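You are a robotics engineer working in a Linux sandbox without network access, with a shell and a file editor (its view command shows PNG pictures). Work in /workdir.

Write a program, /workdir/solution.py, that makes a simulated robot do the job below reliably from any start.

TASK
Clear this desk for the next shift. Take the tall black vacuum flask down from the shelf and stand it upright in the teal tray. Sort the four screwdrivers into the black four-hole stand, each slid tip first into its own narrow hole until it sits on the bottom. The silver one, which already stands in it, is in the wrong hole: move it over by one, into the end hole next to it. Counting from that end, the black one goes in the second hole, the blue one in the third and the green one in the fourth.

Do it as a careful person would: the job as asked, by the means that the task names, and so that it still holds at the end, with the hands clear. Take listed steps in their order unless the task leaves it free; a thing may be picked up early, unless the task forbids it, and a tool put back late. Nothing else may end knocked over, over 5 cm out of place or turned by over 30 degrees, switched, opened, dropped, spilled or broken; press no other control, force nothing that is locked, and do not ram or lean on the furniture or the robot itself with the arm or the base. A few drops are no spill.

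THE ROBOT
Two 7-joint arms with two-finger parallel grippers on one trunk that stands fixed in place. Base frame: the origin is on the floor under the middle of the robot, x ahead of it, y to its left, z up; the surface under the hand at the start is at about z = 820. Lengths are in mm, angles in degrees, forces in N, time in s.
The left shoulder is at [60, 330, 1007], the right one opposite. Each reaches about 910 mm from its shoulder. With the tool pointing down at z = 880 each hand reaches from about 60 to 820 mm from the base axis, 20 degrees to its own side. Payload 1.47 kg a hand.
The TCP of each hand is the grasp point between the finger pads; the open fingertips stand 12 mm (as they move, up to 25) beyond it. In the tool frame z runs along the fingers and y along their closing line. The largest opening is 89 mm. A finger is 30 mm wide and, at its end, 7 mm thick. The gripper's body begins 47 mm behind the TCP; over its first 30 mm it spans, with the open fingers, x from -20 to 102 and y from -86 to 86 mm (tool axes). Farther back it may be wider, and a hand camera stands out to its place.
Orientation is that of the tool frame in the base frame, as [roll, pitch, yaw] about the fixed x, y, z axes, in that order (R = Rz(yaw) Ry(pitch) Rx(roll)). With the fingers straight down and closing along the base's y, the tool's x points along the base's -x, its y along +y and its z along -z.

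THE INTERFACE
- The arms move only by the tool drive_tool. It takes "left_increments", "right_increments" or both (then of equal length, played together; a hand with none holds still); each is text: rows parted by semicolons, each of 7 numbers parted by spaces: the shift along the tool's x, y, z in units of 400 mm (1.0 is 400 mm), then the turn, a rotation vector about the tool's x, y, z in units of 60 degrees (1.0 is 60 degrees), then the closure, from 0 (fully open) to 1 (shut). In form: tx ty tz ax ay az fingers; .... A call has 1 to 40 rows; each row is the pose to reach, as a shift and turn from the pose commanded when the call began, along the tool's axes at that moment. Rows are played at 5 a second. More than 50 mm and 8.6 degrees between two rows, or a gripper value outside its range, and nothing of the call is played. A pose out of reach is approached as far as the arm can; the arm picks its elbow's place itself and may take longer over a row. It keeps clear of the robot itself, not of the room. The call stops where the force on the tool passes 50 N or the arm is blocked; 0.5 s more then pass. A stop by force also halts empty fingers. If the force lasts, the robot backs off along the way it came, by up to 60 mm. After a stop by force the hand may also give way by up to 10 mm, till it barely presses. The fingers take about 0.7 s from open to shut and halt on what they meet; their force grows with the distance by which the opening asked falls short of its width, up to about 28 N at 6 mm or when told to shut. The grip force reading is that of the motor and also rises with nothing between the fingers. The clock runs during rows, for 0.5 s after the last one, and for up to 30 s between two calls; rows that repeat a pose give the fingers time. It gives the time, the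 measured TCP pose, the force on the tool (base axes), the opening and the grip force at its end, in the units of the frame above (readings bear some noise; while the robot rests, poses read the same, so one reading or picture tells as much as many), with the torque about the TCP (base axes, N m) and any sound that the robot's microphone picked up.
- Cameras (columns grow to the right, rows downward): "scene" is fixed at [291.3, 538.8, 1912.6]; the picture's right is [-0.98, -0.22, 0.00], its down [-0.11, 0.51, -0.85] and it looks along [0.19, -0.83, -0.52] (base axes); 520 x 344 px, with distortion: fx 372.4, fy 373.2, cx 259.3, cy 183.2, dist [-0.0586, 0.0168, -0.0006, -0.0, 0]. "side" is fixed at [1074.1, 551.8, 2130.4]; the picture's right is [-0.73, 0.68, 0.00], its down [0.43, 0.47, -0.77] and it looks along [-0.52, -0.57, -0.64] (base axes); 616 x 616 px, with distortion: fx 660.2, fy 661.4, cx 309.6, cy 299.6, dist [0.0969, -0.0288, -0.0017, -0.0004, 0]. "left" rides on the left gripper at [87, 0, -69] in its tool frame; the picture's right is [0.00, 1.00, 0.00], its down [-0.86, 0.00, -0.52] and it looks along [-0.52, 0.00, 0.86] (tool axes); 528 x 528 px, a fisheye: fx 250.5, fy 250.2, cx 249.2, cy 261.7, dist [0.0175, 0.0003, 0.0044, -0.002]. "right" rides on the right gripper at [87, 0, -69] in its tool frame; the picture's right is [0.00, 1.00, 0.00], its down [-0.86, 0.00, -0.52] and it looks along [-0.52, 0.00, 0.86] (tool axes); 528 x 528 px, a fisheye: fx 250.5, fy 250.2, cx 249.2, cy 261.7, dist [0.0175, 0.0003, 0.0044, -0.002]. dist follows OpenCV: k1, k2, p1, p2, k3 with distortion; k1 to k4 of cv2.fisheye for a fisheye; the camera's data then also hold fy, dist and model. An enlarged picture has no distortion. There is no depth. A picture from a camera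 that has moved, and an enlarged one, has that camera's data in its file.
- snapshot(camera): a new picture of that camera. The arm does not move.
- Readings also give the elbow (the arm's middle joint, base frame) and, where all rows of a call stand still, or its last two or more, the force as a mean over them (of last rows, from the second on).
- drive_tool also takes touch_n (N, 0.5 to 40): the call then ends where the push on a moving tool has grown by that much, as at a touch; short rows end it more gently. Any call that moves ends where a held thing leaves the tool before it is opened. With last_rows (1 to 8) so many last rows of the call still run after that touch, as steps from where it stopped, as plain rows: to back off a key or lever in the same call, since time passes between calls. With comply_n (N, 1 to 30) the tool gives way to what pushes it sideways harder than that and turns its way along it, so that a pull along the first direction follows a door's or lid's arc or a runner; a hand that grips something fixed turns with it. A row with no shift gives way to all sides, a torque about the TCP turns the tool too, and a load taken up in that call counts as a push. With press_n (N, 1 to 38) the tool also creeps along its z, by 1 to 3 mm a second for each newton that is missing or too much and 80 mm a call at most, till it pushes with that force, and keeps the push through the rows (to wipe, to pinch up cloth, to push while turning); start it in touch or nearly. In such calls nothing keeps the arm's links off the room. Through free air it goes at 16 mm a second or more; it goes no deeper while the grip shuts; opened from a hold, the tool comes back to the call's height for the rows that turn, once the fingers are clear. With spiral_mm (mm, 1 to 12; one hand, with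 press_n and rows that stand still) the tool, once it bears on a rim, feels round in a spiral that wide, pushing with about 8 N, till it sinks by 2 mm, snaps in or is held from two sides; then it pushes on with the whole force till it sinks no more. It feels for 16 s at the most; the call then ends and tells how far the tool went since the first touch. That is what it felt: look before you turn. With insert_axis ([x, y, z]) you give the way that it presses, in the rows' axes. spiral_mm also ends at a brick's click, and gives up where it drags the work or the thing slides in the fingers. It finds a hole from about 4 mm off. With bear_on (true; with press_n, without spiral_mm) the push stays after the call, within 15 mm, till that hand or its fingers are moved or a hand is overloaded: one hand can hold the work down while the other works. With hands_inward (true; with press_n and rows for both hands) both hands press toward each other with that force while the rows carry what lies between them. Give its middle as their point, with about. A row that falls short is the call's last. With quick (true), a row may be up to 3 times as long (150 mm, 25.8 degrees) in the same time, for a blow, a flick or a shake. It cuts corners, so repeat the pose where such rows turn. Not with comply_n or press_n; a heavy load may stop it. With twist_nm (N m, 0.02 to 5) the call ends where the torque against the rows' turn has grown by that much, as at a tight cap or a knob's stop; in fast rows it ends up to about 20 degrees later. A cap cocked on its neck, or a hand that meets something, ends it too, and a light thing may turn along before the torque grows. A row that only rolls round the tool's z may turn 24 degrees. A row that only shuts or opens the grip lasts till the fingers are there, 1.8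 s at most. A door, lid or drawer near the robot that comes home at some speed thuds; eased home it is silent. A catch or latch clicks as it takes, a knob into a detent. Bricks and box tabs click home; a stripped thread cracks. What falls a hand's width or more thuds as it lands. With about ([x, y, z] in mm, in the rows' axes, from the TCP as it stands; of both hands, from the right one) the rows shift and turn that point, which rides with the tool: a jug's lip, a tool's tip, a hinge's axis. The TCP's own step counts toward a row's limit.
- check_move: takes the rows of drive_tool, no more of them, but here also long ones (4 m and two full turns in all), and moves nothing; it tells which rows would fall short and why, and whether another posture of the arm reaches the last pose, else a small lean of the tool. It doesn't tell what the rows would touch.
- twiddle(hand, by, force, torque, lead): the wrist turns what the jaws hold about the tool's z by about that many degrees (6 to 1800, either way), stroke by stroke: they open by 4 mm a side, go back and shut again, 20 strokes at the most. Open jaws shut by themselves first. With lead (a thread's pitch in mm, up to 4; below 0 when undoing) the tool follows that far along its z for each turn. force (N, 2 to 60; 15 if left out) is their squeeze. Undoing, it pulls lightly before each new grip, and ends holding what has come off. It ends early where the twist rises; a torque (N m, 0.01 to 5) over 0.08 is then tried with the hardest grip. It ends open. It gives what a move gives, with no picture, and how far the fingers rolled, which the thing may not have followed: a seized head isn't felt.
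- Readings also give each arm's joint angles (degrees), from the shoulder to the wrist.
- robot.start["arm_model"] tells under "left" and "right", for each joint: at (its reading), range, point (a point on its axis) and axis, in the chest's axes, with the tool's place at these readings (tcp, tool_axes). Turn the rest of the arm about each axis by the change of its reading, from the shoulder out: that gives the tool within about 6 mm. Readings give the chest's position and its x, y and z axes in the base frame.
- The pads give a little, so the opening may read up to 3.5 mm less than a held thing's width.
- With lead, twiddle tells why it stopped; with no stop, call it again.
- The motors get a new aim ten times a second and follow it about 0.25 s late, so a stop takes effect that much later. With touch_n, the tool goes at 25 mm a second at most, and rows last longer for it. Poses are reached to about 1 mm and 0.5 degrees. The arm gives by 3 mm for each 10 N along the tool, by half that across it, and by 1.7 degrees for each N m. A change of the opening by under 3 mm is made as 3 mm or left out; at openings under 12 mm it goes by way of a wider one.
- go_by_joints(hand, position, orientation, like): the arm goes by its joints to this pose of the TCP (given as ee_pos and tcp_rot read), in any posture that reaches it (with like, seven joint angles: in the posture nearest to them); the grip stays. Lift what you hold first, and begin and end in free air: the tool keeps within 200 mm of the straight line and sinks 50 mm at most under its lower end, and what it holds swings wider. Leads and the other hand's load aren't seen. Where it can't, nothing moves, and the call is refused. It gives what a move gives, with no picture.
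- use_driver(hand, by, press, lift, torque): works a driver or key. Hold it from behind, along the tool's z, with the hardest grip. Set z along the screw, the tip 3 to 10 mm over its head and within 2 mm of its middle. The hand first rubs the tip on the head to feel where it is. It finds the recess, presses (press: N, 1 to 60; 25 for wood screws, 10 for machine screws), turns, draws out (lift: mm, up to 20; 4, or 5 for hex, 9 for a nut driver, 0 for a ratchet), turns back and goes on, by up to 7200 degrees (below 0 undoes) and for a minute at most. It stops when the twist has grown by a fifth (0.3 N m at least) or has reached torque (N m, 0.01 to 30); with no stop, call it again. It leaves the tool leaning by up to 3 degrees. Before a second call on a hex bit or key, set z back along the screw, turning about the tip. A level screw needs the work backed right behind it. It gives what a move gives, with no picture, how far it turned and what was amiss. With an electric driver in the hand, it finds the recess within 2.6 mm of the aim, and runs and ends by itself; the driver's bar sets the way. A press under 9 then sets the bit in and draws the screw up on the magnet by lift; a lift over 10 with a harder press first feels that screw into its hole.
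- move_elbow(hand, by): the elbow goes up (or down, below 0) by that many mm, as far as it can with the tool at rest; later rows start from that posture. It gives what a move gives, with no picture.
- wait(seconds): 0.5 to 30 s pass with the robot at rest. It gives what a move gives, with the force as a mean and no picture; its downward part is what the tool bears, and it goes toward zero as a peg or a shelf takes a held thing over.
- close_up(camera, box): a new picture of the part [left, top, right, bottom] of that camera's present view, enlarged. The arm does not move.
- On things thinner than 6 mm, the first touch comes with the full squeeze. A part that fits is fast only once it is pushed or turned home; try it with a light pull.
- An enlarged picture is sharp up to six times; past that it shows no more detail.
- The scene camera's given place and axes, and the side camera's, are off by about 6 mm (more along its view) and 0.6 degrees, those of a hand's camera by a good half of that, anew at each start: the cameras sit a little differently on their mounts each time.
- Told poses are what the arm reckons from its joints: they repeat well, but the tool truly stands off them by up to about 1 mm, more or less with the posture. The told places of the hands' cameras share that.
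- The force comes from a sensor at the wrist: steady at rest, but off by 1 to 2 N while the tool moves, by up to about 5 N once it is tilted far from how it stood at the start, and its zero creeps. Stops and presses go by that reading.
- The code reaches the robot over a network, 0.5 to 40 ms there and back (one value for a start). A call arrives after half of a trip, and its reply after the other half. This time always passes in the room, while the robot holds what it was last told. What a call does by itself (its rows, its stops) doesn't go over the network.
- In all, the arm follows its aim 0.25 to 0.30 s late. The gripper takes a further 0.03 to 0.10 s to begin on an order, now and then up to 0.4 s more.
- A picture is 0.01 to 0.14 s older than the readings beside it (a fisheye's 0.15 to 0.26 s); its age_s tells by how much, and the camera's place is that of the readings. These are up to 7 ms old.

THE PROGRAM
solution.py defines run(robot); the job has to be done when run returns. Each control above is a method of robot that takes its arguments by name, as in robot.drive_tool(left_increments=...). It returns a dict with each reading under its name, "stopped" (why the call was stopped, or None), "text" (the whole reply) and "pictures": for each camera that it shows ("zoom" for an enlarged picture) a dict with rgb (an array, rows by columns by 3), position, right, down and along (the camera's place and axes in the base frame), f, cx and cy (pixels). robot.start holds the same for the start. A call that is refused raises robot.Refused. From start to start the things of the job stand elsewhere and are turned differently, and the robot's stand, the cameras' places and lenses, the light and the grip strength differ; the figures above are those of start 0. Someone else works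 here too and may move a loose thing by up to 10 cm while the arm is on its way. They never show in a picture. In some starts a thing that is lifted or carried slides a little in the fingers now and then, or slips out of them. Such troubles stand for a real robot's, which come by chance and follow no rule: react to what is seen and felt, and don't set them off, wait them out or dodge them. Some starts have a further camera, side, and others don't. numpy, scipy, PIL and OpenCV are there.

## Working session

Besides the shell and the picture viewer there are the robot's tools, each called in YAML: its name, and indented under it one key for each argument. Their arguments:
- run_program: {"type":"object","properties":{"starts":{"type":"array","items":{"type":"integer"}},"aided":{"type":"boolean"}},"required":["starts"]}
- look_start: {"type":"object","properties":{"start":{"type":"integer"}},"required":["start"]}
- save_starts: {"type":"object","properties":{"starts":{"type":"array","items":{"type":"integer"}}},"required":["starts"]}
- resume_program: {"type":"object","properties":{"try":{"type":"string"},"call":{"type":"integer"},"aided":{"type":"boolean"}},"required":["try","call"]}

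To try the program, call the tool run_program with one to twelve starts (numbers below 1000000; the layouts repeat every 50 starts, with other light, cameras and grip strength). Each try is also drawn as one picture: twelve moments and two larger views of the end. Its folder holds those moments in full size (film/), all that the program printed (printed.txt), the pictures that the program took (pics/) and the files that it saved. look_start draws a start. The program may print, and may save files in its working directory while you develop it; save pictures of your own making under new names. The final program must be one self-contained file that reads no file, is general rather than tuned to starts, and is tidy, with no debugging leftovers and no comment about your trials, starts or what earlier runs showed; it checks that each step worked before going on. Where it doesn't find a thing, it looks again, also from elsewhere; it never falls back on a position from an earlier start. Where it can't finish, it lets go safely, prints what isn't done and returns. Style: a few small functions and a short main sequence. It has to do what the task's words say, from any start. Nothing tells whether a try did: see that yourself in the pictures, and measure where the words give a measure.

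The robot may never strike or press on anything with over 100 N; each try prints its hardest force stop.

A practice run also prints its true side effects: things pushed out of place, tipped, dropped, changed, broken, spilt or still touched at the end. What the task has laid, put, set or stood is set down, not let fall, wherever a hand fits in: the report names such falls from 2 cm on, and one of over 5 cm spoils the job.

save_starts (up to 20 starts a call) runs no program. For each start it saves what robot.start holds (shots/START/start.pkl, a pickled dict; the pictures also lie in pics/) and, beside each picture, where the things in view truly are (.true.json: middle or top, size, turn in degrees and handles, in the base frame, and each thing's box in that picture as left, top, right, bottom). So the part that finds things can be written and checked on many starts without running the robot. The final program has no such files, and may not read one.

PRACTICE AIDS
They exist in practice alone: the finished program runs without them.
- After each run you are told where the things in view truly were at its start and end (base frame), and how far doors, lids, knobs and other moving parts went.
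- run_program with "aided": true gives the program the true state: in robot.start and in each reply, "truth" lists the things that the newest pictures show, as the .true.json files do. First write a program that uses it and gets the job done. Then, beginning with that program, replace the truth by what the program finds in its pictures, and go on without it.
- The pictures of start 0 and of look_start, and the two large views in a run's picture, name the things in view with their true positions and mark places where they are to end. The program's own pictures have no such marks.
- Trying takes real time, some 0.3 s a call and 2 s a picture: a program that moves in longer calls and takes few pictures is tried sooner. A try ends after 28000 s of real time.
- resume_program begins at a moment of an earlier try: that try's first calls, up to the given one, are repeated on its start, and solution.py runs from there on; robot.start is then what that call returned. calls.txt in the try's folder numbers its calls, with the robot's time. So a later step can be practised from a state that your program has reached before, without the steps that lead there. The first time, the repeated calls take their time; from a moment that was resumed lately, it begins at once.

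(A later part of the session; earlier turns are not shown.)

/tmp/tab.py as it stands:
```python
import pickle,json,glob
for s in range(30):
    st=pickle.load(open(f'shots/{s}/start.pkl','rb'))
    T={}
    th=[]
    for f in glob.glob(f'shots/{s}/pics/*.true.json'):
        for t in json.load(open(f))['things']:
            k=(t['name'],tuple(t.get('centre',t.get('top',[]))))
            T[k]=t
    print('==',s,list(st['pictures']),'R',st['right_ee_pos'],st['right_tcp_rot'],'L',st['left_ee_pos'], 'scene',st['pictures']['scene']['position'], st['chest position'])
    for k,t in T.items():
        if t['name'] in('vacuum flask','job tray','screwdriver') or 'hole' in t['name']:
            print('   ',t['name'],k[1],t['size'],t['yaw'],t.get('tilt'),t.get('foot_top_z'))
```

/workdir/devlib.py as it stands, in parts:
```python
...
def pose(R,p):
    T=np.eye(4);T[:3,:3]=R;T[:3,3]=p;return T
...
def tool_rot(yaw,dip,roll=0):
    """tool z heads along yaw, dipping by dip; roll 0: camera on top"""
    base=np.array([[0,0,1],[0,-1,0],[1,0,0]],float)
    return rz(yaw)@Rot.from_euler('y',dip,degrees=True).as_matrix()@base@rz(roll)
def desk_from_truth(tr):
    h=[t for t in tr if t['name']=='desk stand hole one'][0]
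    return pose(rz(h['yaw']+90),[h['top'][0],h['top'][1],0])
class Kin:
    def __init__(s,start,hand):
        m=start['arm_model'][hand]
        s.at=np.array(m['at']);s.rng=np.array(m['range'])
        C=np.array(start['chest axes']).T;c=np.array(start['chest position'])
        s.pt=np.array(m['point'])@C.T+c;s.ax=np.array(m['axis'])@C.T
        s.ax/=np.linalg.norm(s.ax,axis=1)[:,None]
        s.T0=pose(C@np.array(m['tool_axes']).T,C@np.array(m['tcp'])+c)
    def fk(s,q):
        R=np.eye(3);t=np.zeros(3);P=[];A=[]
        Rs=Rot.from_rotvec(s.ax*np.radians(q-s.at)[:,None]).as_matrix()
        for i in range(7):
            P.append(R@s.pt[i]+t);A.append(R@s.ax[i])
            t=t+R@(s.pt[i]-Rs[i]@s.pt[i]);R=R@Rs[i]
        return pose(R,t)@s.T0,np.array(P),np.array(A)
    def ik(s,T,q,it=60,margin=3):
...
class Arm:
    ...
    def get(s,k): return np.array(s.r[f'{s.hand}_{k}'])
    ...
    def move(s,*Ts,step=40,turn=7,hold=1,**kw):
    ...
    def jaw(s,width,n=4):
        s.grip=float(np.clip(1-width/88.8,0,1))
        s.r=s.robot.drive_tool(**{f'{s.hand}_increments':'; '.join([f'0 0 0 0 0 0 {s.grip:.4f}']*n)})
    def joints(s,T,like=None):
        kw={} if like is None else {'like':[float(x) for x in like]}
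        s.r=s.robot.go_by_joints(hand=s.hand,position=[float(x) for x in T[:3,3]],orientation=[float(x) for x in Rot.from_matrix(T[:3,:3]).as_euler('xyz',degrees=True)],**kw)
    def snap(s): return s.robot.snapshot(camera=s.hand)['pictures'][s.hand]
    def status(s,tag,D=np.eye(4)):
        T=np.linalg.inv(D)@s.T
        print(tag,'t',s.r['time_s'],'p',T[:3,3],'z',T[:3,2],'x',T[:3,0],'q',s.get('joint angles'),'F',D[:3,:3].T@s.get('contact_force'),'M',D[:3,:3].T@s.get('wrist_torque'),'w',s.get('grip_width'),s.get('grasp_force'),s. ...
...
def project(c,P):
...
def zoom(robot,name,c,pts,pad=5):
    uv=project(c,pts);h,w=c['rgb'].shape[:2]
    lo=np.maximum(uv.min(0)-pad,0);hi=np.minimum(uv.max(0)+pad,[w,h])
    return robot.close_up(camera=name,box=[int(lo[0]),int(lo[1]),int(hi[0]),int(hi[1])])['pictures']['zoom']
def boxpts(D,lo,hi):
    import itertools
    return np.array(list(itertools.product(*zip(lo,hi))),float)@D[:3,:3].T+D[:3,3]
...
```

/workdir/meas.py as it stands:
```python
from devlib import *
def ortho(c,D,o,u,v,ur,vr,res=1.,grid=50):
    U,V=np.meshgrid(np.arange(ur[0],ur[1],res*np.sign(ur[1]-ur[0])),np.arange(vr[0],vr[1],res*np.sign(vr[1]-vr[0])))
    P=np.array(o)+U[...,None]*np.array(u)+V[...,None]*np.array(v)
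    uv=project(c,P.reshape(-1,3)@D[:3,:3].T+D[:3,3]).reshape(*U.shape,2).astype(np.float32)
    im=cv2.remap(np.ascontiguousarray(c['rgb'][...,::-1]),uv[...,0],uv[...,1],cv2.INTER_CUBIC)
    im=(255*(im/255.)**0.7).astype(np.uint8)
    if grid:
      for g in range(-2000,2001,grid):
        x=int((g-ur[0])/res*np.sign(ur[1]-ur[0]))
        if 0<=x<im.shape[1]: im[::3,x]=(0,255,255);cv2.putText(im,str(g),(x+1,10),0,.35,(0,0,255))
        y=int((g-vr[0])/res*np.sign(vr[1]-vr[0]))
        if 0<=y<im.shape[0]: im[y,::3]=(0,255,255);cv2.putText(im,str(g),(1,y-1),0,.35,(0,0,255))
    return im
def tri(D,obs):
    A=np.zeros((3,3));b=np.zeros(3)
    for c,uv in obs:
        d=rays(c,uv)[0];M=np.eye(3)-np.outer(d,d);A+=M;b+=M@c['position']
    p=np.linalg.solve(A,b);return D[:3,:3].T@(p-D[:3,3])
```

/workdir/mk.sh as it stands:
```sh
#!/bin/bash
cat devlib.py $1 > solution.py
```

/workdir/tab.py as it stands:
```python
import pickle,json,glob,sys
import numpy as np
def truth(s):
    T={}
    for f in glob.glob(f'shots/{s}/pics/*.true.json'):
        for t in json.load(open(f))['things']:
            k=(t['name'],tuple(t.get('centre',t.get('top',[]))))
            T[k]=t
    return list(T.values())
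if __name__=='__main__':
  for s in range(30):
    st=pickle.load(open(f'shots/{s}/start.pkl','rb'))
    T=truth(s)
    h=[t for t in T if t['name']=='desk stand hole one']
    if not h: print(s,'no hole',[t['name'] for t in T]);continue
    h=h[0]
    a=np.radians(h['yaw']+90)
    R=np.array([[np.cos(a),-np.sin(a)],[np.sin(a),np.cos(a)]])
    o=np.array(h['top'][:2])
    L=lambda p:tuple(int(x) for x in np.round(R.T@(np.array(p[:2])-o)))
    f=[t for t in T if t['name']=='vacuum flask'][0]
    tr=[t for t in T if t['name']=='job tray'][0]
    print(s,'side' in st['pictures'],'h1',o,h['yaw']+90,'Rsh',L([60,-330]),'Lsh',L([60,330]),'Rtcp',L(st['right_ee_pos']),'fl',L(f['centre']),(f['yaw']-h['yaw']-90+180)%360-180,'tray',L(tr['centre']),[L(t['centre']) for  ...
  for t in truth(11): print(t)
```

View /workdir/v/a.png

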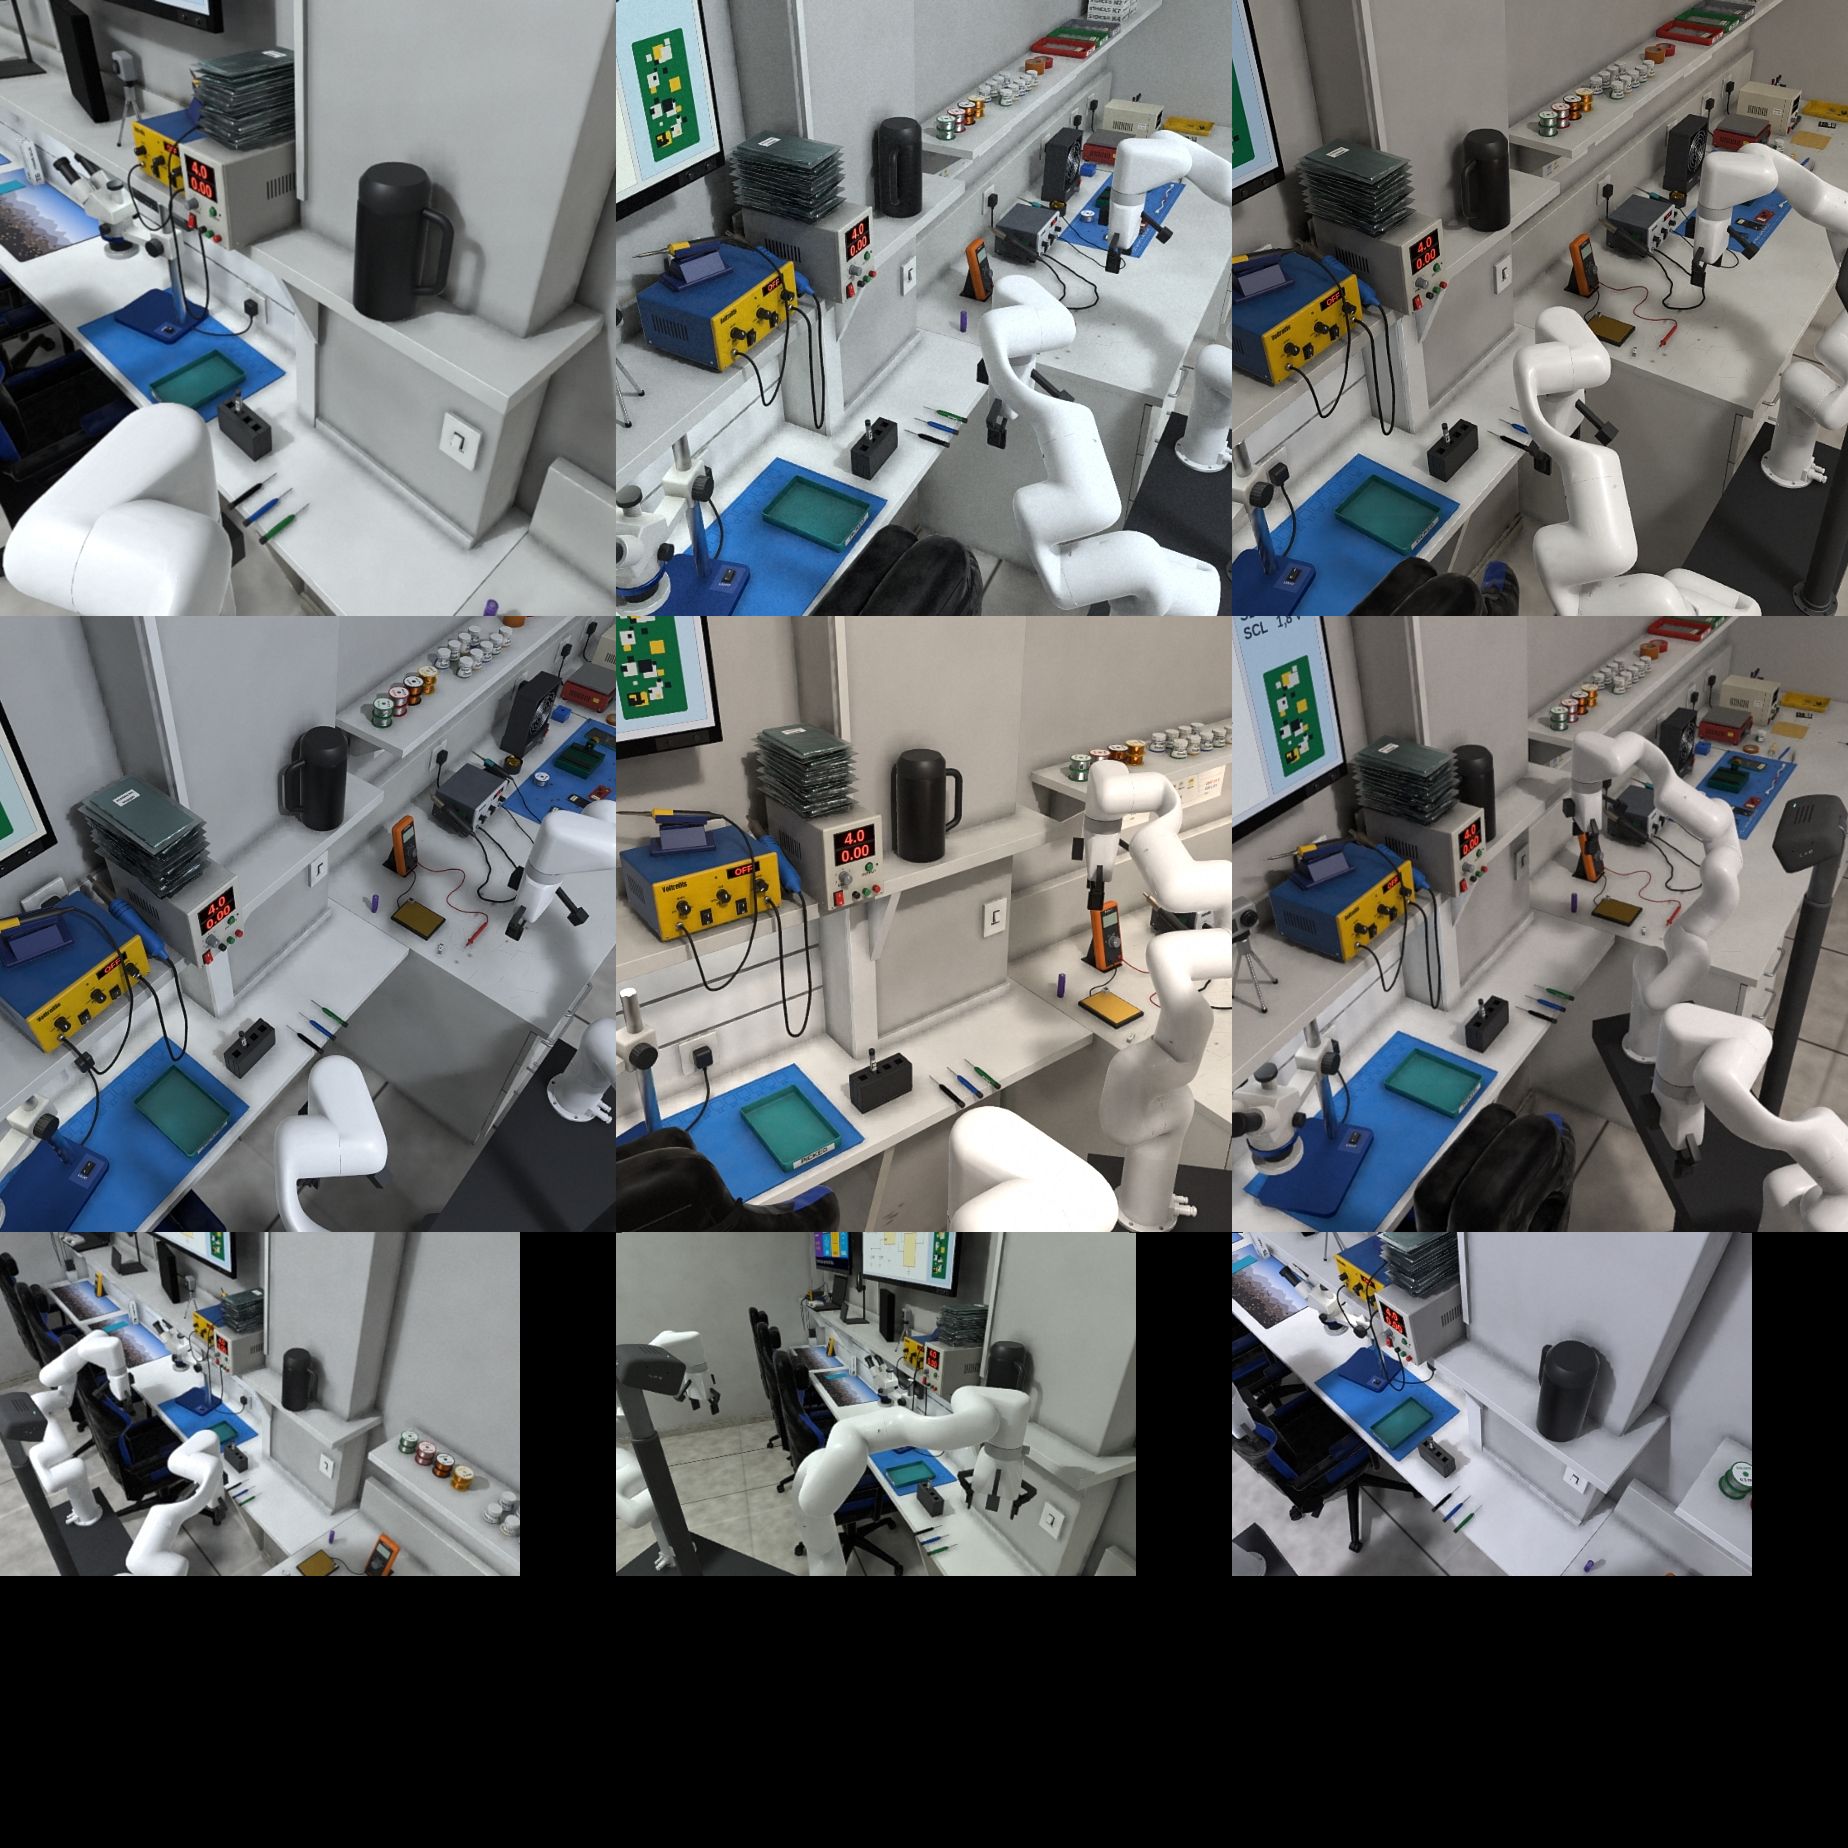

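```bash
cd /workdir; cat > /tmp/t.py <<'E'
import sys;sys.path.insert(0,'/workdir')
from devlib import *
from tab import truth
xs=np.arange(-900,-60,12);ys=np.arange(-100,1100,12);zs=np.arange(600,1500,12)
G=np.stack(np.meshgrid(xs,ys,zs,indexing='ij'),-1).reshape(-1,3).astype(float)
dark=np.zeros(len(G));n=np.zeros(len(G))
for s in range(30):
    st=pickle.load(open(f'/workdir/shots/{s}/start.pkl','rb'));D=desk_from_truth(truth(s))
    P=G@D[:3,:3].T+D[:3,3]
    for name,c in st['pictures'].items():
        if name in('right','left') and s not in (0,3,5,8,11,13): continue
        uv=project(c,P);h,w=c['rgb'].shape[:2]
        v=(P-c['position']);cs=v@c['along']/np.linalg.norm(v,axis=1)
        ok=(uv[:,0]>=0)&(uv[:,0]<w-1)&(uv[:,1]>=0)&(uv[:,1]<h-1)&(cs>(0.55 if name in('right','left') else 0.7))
        if name in('right','left'): ok&=uv[:,1]<400
        im=c['rgb'].astype(float);d=(im[...,:2].max(2)<60)
        u=uv[ok].astype(int);dark[ok]+=d[u[:,1],u[:,0]];n[ok]+=1
V=((dark+0.0)/(n+2)).reshape(len(xs),len(ys),len(zs))
for z in range(600,1400,48):
    k=np.argmin(abs(zs-z));m=V[:,:,k]>0.62
    if m.any():
        X,Y=np.nonzero(m);print(z,'x',xs[X.min()],xs[X.max()],'y',ys[Y.min()],ys[Y.max()],m.sum())
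ims=[]
for z in (700,800,900,1000,1100,1150,1200,1250):
    k=np.argmin(abs(zs-z));im=cv2.applyColorMap((V[::-1,::-1,k]*255).astype(np.uint8),cv2.COLORMAP_JET);im=cv2.resize(im,None,fx=4,fy=4)
    for g in range(-1000,1200,100):
        cv2.line(im,(int((ys[-1]-g)/3),0),(int((ys[-1]-g)/3),6),(255,255,255));cv2.putText(im,str(g//100),(int((ys[-1]-g)/3),16),0,.35,(255,255,255))
        cv2.putText(im,str(g//100),(0,int((xs[-1]-g)/3)+4),0,.35,(255,255,255))
    cv2.putText(im,str(z),(300,270),0,.6,(255,255,255));ims.append(im)
cv2.imwrite('/workdir/v/a.png',np.vstack([np.hstack(ims[:4]),np.hstack(ims[4:])]))
E
python3 /tmp/t.py
cat > e1.py <<'E'
def run(robot):
    D=desk_from_truth(robot.start['truth']);a=Arm(robot,'right');l=Arm(robot,'left');pics=[]
    # the hands look at each other
    T=pose(tool_rot(0,0),[560,-250,1300])
    a.move(pose(a.T[:3,:3],[327,-330,1250]))
    q=a.kin.ik(T,[0,-32,2,105,107,-49,-113]);a.joints(T,q);a.status('r')
    T=pose(tool_rot(-90,-20),[380,150,1250]);best=None
    rng=np.random.default_rng(0)
    for k in range(60):
        q=l.kin.ik(T,l.kin.at+rng.normal(0,50,7))
        if q is not None and l.kin.fk(q)[1][3,2]>1200 and (best is None or abs(q-l.kin.at).sum()<abs(best-l.kin.at).sum()):best=q
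    print(best);l.joints(T,best);l.status('l')
    for roll,w in ((0,89),(90,89),(90,30),(90,0)):
        a.r=robot.wait(seconds=0.5)
        a.move(pose(tool_rot(0,0,roll),[560,-250,1300]));a.jaw(w);a.status('r');c=l.snap()
        pics.append((a.T,a.get('joint angles'),c,zoom(robot,'left',c,boxpts(np.eye(4),[250,-250,1180],[600,-250,1420]))))
    pickle.dump((D,pics),open('pics.pkl','wb'))
E
./mk.sh e1.py
```

```text
600 x -900 -72 y -100 1088 2049
648 x -900 -72 y -100 1088 2155
696 x -900 -84 y -100 1088 2290
744 x -900 -108 y -100 1088 2290
792 x -900 -120 y -100 1088 2237
840 x -852 -120 y -100 1088 2102
888 x -840 -120 y -100 1088 1919
936 x -828 -72 y -100 1004 1512
984 x -780 -72 y -52 884 1126
1032 x -744 -120 y -52 776 879
1080 x -708 -120 y 224 728 691
1128 x -900 -132 y 320 704 587
1176 x -900 -192 y 332 716 476
1224 x -900 -216 y 320 728 401
1272 x -900 -336 y 140 728 333
1320 x -900 -252 y 356 776 297
1368 x -900 -312 y 188 812 229
```

View /workdir/v/a.png

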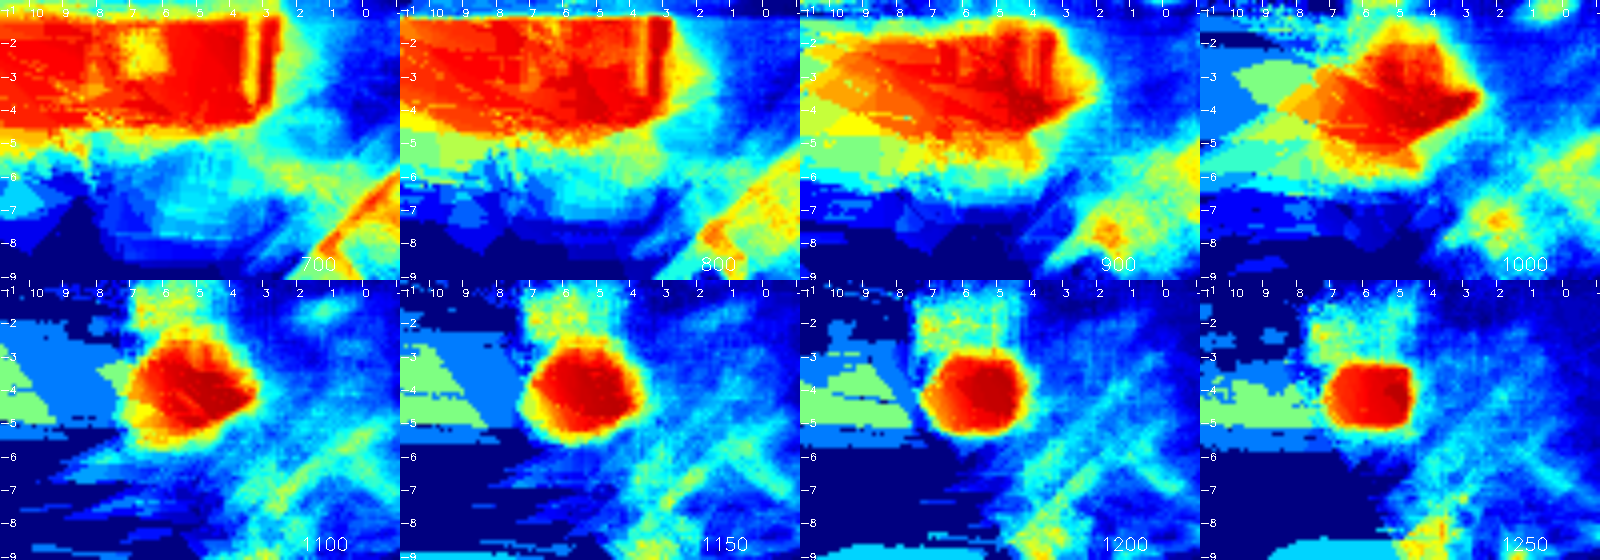

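run_program:
  starts: [11]
  aided: true

```text
start 11: the program crashed; ended at 6 s after 3 calls; force stops 0; side effects: none; picture: runs/008_start11/film.png
truly, at the start (base frame, mm): vacuum flask middle [798.0, -182.0, 1416.0], turned -80.0 degrees; job tray middle [740.0, 350.0, 836.0], turned -90.0 degrees; screwdriver middle [722.0, 157.0, 890.0], turned -90.0 degrees; desk stand hole one top [720.0, 185.0, 828.0], turned -90.0 degrees; screwdriver middle [648.0, 20.0, 826.0], turned -90.0 degrees; desk stand hole two top [720.0, 155.0, 828.0], turned -90.0 degrees; screwdriver middle [648.0, -30.0, 826.0], turned -90.0 degrees; desk stand hole three top [720.0, 125.0, 828.0], turned -90.0 degrees; screwdriver middle [648.0, -80.0, 826.0], turned -90.0 degrees; desk stand hole four top [720.0, 95.0, 828.0], turned -90.0 degrees; shelf power supply power switch middle [706.0, 226.0, 1335.0], turned to 12.0 degrees (shut -12.0, open 12.0); hot air wand cord middle [740.0, 310.0, 1198.0]; shelf power supply voltage dial middle [700.0, 213.0, 1374.0], turned to 120.0 degrees (shut 0.0, open 240.0); shelf power supply output button middle [707.0, 158.0, 1378.0], slid to -0.0 (shut 0.0, open 3.0)
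truly, at the end (base frame, mm): vacuum flask middle [798.0, -182.0, 1416.0], turned -80.0 degrees; job tray middle [740.0, 350.0, 836.0], turned -90.0 degrees; screwdriver middle [722.0, 157.0, 890.0], turned -90.0 degrees; desk stand hole one top [720.0, 185.0, 828.0], turned -90.0 degrees; screwdriver middle [648.0, 20.0, 826.0], turned -90.0 degrees; desk stand hole two top [720.0, 155.0, 828.0], turned -90.0 degrees; screwdriver middle [648.0, -30.0, 826.0], turned -90.0 degrees; desk stand hole three top [720.0, 125.0, 828.0], turned -90.0 degrees; screwdriver middle [648.0, -80.0, 826.0], turned -90.0 degrees; desk stand hole four top [720.0, 95.0, 828.0], turned -90.0 degrees; light bar wall switch middle [854.0, -290.0, 1067.0], turned to 12.0 degrees (shut -12.0, open 12.0); shelf power supply power switch middle [706.0, 226.0, 1335.0], turned to 12.0 degrees (shut -12.0, open 12.0); hot air wand cord middle [740.0, 310.0, 1198.0]; shelf power supply voltage dial middle [700.0, 213.0, 1374.0], turned to 120.0 degrees (shut 0.0, open 240.0); shelf power supply output button middle [707.0, 158.0, 1378.0], slid to -0.0 (shut 0.0, open 3.0)
truly, parts that move: shelf power supply power switch turns from -12 (shut) to 12 (open) degrees: 12 at the start, 12 to 12 on the way, 12 at the end; shelf power supply voltage dial turns from 0 (shut) to 240 (open) degrees: 120 at the start, 120 to 120 on the way, 120 at the end; shelf power supply output button slides from 0 (shut) to 3 (open) mm: -0 at the start, -0 to -0 on the way, -0 at the end; light bar wall switch turns from -12 (shut) to 12 (open) degrees: 12 at the start, 12 to 12 on the way, 12 at the end
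r t 5.2 p [ 560.1 -250.1 1299.7] z [1. 0. 0.] x [ 0. -0.  1.] q [ 89.8 -31.6 -42.4 126.2  61.6 -56.8 -77. ] F [ 0.2 -0.2  0.2] M [0.   0.04 0.05] w 88.8 0.1 None
[  53.9   -46.44  -49.64  144.25   82.69   72.48 -115.64]
Traceback (most recent call last):
  File "solution.py", line 132, in run
    print(best);l.joints(T,best);l.status('l')
                ~~~~~~~~^^^^^^^^
  File "solution.py", line 76, in joints
    s.r=s.robot.go_by_joints(hand=s.hand,position=[float(x) for x in T[:3,3]],orientation=[float(x) for x in Rot.from_matrix(T[:3,:3]).as_euler('xyz',degrees=True)],**kw)
        ~~~~~~~~~~~~~~~~~~~~^^^^^^^^^^^^^^^^^^^^^^^^^^^^^^^^^^^^^^^^^^^^^^^^^^^^^^^^^^^^^^^^^^^^^^^^^^^^^^^^^^^^^^^^^^^^^^^^^^^^^^^^^^^^^^^^^^^^^^^^^^^^^^^^^^^^^^^^^^^^^^
Refused: it found no way there; nothing moved
```

```bash
cd /workdir; cat > e1.py <<'E'
def run(robot):
    D=desk_from_truth(robot.start['truth']);a=Arm(robot,'right');l=Arm(robot,'left');pics=[]
    T=pose(tool_rot(0,0),[560,-250,1300])
    q=a.kin.ik(T,[0,-32,2,105,107,-49,-113]);a.joints(T,q);a.status('r')
    l.move(pose(Rot.from_euler('x',-85,degrees=True).as_matrix()@l.T[:3,:3],[420,100,1300]));l.status('l')
    for roll,w in ((0,89),(-90,89),(-90,30),(-90,0)):
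        a.r=robot.wait(seconds=0.5)
        a.move(pose(tool_rot(0,0,roll),[560,-250,1300]));a.jaw(w);a.status('r');c=l.snap()
        pics.append((a.T,a.get('joint angles'),c,zoom(robot,'left',c,boxpts(np.eye(4),[250,-250,1180],[600,-250,1420]))))
    pickle.dump((D,pics),open('pics.pkl','wb'))
E
./mk.sh e1.py
```

```text
(no output)
```

run_program:
  starts: [11]

```text
start 11: the program crashed; ended at 0 s after 0 calls; force stops 0; side effects: none; picture: runs/009_start11/film.png
truly, at the start (base frame, mm): vacuum flask middle [798.0, -182.0, 1416.0], turned -80.0 degrees; job tray middle [740.0, 350.0, 836.0], turned -90.0 degrees; screwdriver middle [722.0, 157.0, 890.0], turned -90.0 degrees; desk stand hole one top [720.0, 185.0, 828.0], turned -90.0 degrees; screwdriver middle [648.0, 20.0, 826.0], turned -90.0 degrees; desk stand hole two top [720.0, 155.0, 828.0], turned -90.0 degrees; screwdriver middle [648.0, -30.0, 826.0], turned -90.0 degrees; desk stand hole three top [720.0, 125.0, 828.0], turned -90.0 degrees; screwdriver middle [648.0, -80.0, 826.0], turned -90.0 degrees; desk stand hole four top [720.0, 95.0, 828.0], turned -90.0 degrees; shelf power supply power switch middle [706.0, 226.0, 1335.0], turned to 12.0 degrees (shut -12.0, open 12.0); hot air wand cord middle [740.0, 310.0, 1198.0]; shelf power supply voltage dial middle [700.0, 213.0, 1374.0], turned to 120.0 degrees (shut 0.0, open 240.0); shelf power supply output button middle [707.0, 158.0, 1378.0], slid to -0.0 (shut 0.0, open 3.0)
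truly, at the end (base frame, mm): vacuum flask middle [798.0, -182.0, 1416.0], turned -80.0 degrees; job tray middle [740.0, 350.0, 836.0], turned -90.0 degrees; screwdriver middle [722.0, 157.0, 890.0], turned -90.0 degrees; desk stand hole one top [720.0, 185.0, 828.0], turned -90.0 degrees; screwdriver middle [648.0, 20.0, 826.0], turned -90.0 degrees; desk stand hole two top [720.0, 155.0, 828.0], turned -90.0 degrees; screwdriver middle [648.0, -30.0, 826.0], turned -90.0 degrees; desk stand hole three top [720.0, 125.0, 828.0], turned -90.0 degrees; screwdriver middle [648.0, -80.0, 826.0], turned -90.0 degrees; desk stand hole four top [720.0, 95.0, 828.0], turned -90.0 degrees; shelf power supply power switch middle [706.0, 226.0, 1335.0], turned to 12.0 degrees (shut -12.0, open 12.0); hot air wand cord middle [740.0, 310.0, 1198.0]; shelf power supply voltage dial middle [700.0, 213.0, 1374.0], turned to 120.0 degrees (shut 0.0, open 240.0); shelf power supply output button middle [707.0, 158.0, 1378.0], slid to -0.0 (shut 0.0, open 3.0)
truly, parts that move: shelf power supply power switch turns from -12 (shut) to 12 (open) degrees: 12 at the start, 12 to 12 on the way, 12 at the end; shelf power supply voltage dial turns from 0 (shut) to 240 (open) degrees: 120 at the start, 120 to 120 on the way, 120 at the end; shelf power supply output button slides from 0 (shut) to 3 (open) mm: -0 at the start, -0 to -0 on the way, -0 at the end
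Traceback (most recent call last):
  File "solution.py", line 122, in run
    D=desk_from_truth(robot.start['truth']);a=Arm(robot,'right');l=Arm(robot,'left');pics=[]
                      ~~~~~~~~~~~^^^^^^^^^
KeyError: 'truth'
```

run_program:
  starts: [11]
  aided: true

```text
start 11: the program ran to its end; ended at 24 s after 22 calls; force stops 0; side effects: none; picture: runs/010_start11/film.png
truly, at the start (base frame, mm): vacuum flask middle [798.0, -182.0, 1416.0], turned -80.0 degrees; job tray middle [740.0, 350.0, 836.0], turned -90.0 degrees; screwdriver middle [722.0, 157.0, 890.0], turned -90.0 degrees; desk stand hole one top [720.0, 185.0, 828.0], turned -90.0 degrees; screwdriver middle [648.0, 20.0, 826.0], turned -90.0 degrees; desk stand hole two top [720.0, 155.0, 828.0], turned -90.0 degrees; screwdriver middle [648.0, -30.0, 826.0], turned -90.0 degrees; desk stand hole three top [720.0, 125.0, 828.0], turned -90.0 degrees; screwdriver middle [648.0, -80.0, 826.0], turned -90.0 degrees; desk stand hole four top [720.0, 95.0, 828.0], turned -90.0 degrees; shelf power supply power switch middle [706.0, 226.0, 1335.0], turned to 12.0 degrees (shut -12.0, open 12.0); hot air wand cord middle [740.0, 310.0, 1198.0]; shelf power supply voltage dial middle [700.0, 213.0, 1374.0], turned to 120.0 degrees (shut 0.0, open 240.0); shelf power supply output button middle [707.0, 158.0, 1378.0], slid to -0.0 (shut 0.0, open 3.0)
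truly, at the end (base frame, mm): vacuum flask middle [798.0, -182.0, 1416.0], turned -80.0 degrees; job tray middle [740.0, 350.0, 836.0], turned -90.0 degrees; screwdriver middle [722.0, 157.0, 890.0], turned -90.0 degrees; screwdriver middle [648.0, 20.0, 826.0], turned -90.0 degrees; screwdriver middle [648.0, -30.0, 826.0], turned -90.0 degrees; desk stand hole three top [720.0, 125.0, 828.0], turned -90.0 degrees; screwdriver middle [648.0, -80.0, 826.0], turned -90.0 degrees; desk stand hole four top [720.0, 95.0, 828.0], turned -90.0 degrees; shelf power supply power switch middle [706.0, 226.0, 1335.0], turned to 12.0 degrees (shut -12.0, open 12.0); shelf power supply voltage dial middle [700.0, 213.0, 1374.0], turned to 120.0 degrees (shut 0.0, open 240.0); shelf power supply output button middle [707.0, 158.0, 1378.0], slid to -0.0 (shut 0.0, open 3.0); light bar wall switch middle [854.0, -290.0, 1067.0], turned to 12.0 degrees (shut -12.0, open 12.0); hot air wand cord middle [740.0, 310.0, 1198.0]; wide rework station iron heat dial middle [761.0, 348.0, 1374.0], turned to 0.0 degrees (shut 0.0, open 240.0); wide rework station iron switch middle [767.0, 386.0, 1340.0], turned to -12.0 degrees (shut -12.0, open 12.0); soldering iron cord middle [759.0, 411.0, 1330.0]
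truly, parts that move: shelf power supply power switch turns from -12 (shut) to 12 (open) degrees: 12 at the start, 12 to 12 on the way, 12 at the end; shelf power supply voltage dial turns from 0 (shut) to 240 (open) degrees: 120 at the start, 120 to 120 on the way, 120 at the end; shelf power supply output button slides from 0 (shut) to 3 (open) mm: -0 at the start, -0 to -0 on the way, -0 at the end; light bar wall switch turns from -12 (shut) to 12 (open) degrees: 12 at the start, 12 to 12 on the way, 12 at the end; wide rework station iron heat dial turns from 0 (shut) to 240 (open) degrees: 0 at the start, 0 to 0 on the way, 0 at the end; wide rework station iron switch turns from -12 (shut) to 12 (open) degrees: -12 at the start, -12 to -12 on the way, -12 at the end
r t 4.2 p [ 559.6 -249.6 1300.3] z [1. 0. 0.] x [-0.  0.  1.] q [ 89.8 -31.8 -42.4 126.5  61.1 -56.9 -76.6] F [ 0.1 -0.4  0.3] M [0.01 0.06 0.06] w 88.8 0.1 None
STOP stopped in row 9 (left hand): the arm was blocked; the commanded pose is now the measured one
l t 6.4 p [ 371.4  206.6 1268.1] z [ 0.   -0.68 -0.73] x [-1.    0.01 -0.01] q [  95.2  -64.1  -39.9  105.4  -16.5   89.1 -125.2] F [0.1 0.9 0.1] M [-0.04  0.02 -0.01] w 88.8 0.0 stopped in row 9 (left hand): the arm was blocked; the commanded pose is now the measured one
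r t 9.8 p [ 560.  -249.9 1299.4] z [1. 0. 0.] x [-0.  0.  1.] q [ 89.7 -31.8 -42.4 126.6  61.  -56.8 -76.4] F [ 0.1 -0.4  0.3] M [0.   0.04 0.06] w 88.8 0.0 None
r t 15.6 p [ 560.6 -250.3 1299.8] z [ 1.  0. -0.] x [-0.  1.  0.] q [  68.8  -24.9  -29.5  128.    62.7  -47.  -158.4] F [ 0.2 -0.3  0.1] M [0.   0.01 0.05] w 88.8 0.0 None
r t 19.4 p [ 560.  -250.5 1300.9] z [ 1.   -0.01  0.01] x [ 0.01  1.   -0.  ] q [  68.6  -24.7  -29.3  128.1   62.2  -47.5 -158. ] F [-0.1 -0.3  0.2] M [0.   0.03 0.05] w 29.7 0.0 None
r t 23.5 p [ 560.  -250.1 1299.8] z [1. 0. 0.] x [-0.    1.   -0.01] q [  68.5  -25.1  -29.2  128.4   62.2  -46.9 -158.6] F [-0.2 -0.3  0.3] M [0.01 0.04 0.05] w 0.0 22.5 None
```

```bash
cd /workdir; cat > /tmp/t.py <<'E'
import sys,glob;sys.path.insert(0,'/workdir')
from meas import *
D,P=pickle.load(open(sorted(glob.glob('/workdir/runs/*'))[-1]+'/pics.pkl','rb'))
ims=[]
for k,(T,q,c,z) in enumerate(P):
    ims.append(ortho(z,T,[0,0,0],[0,0,1],[1,0,0] if k==0 else [0,1,0],(40,-340),(130,-130),.5,20))
cv2.imwrite('/workdir/v/a.png',np.vstack([np.hstack(ims[:2]),np.hstack(ims[2:])]))
E
python3 /tmp/t.py
```

```text
(no output)
```

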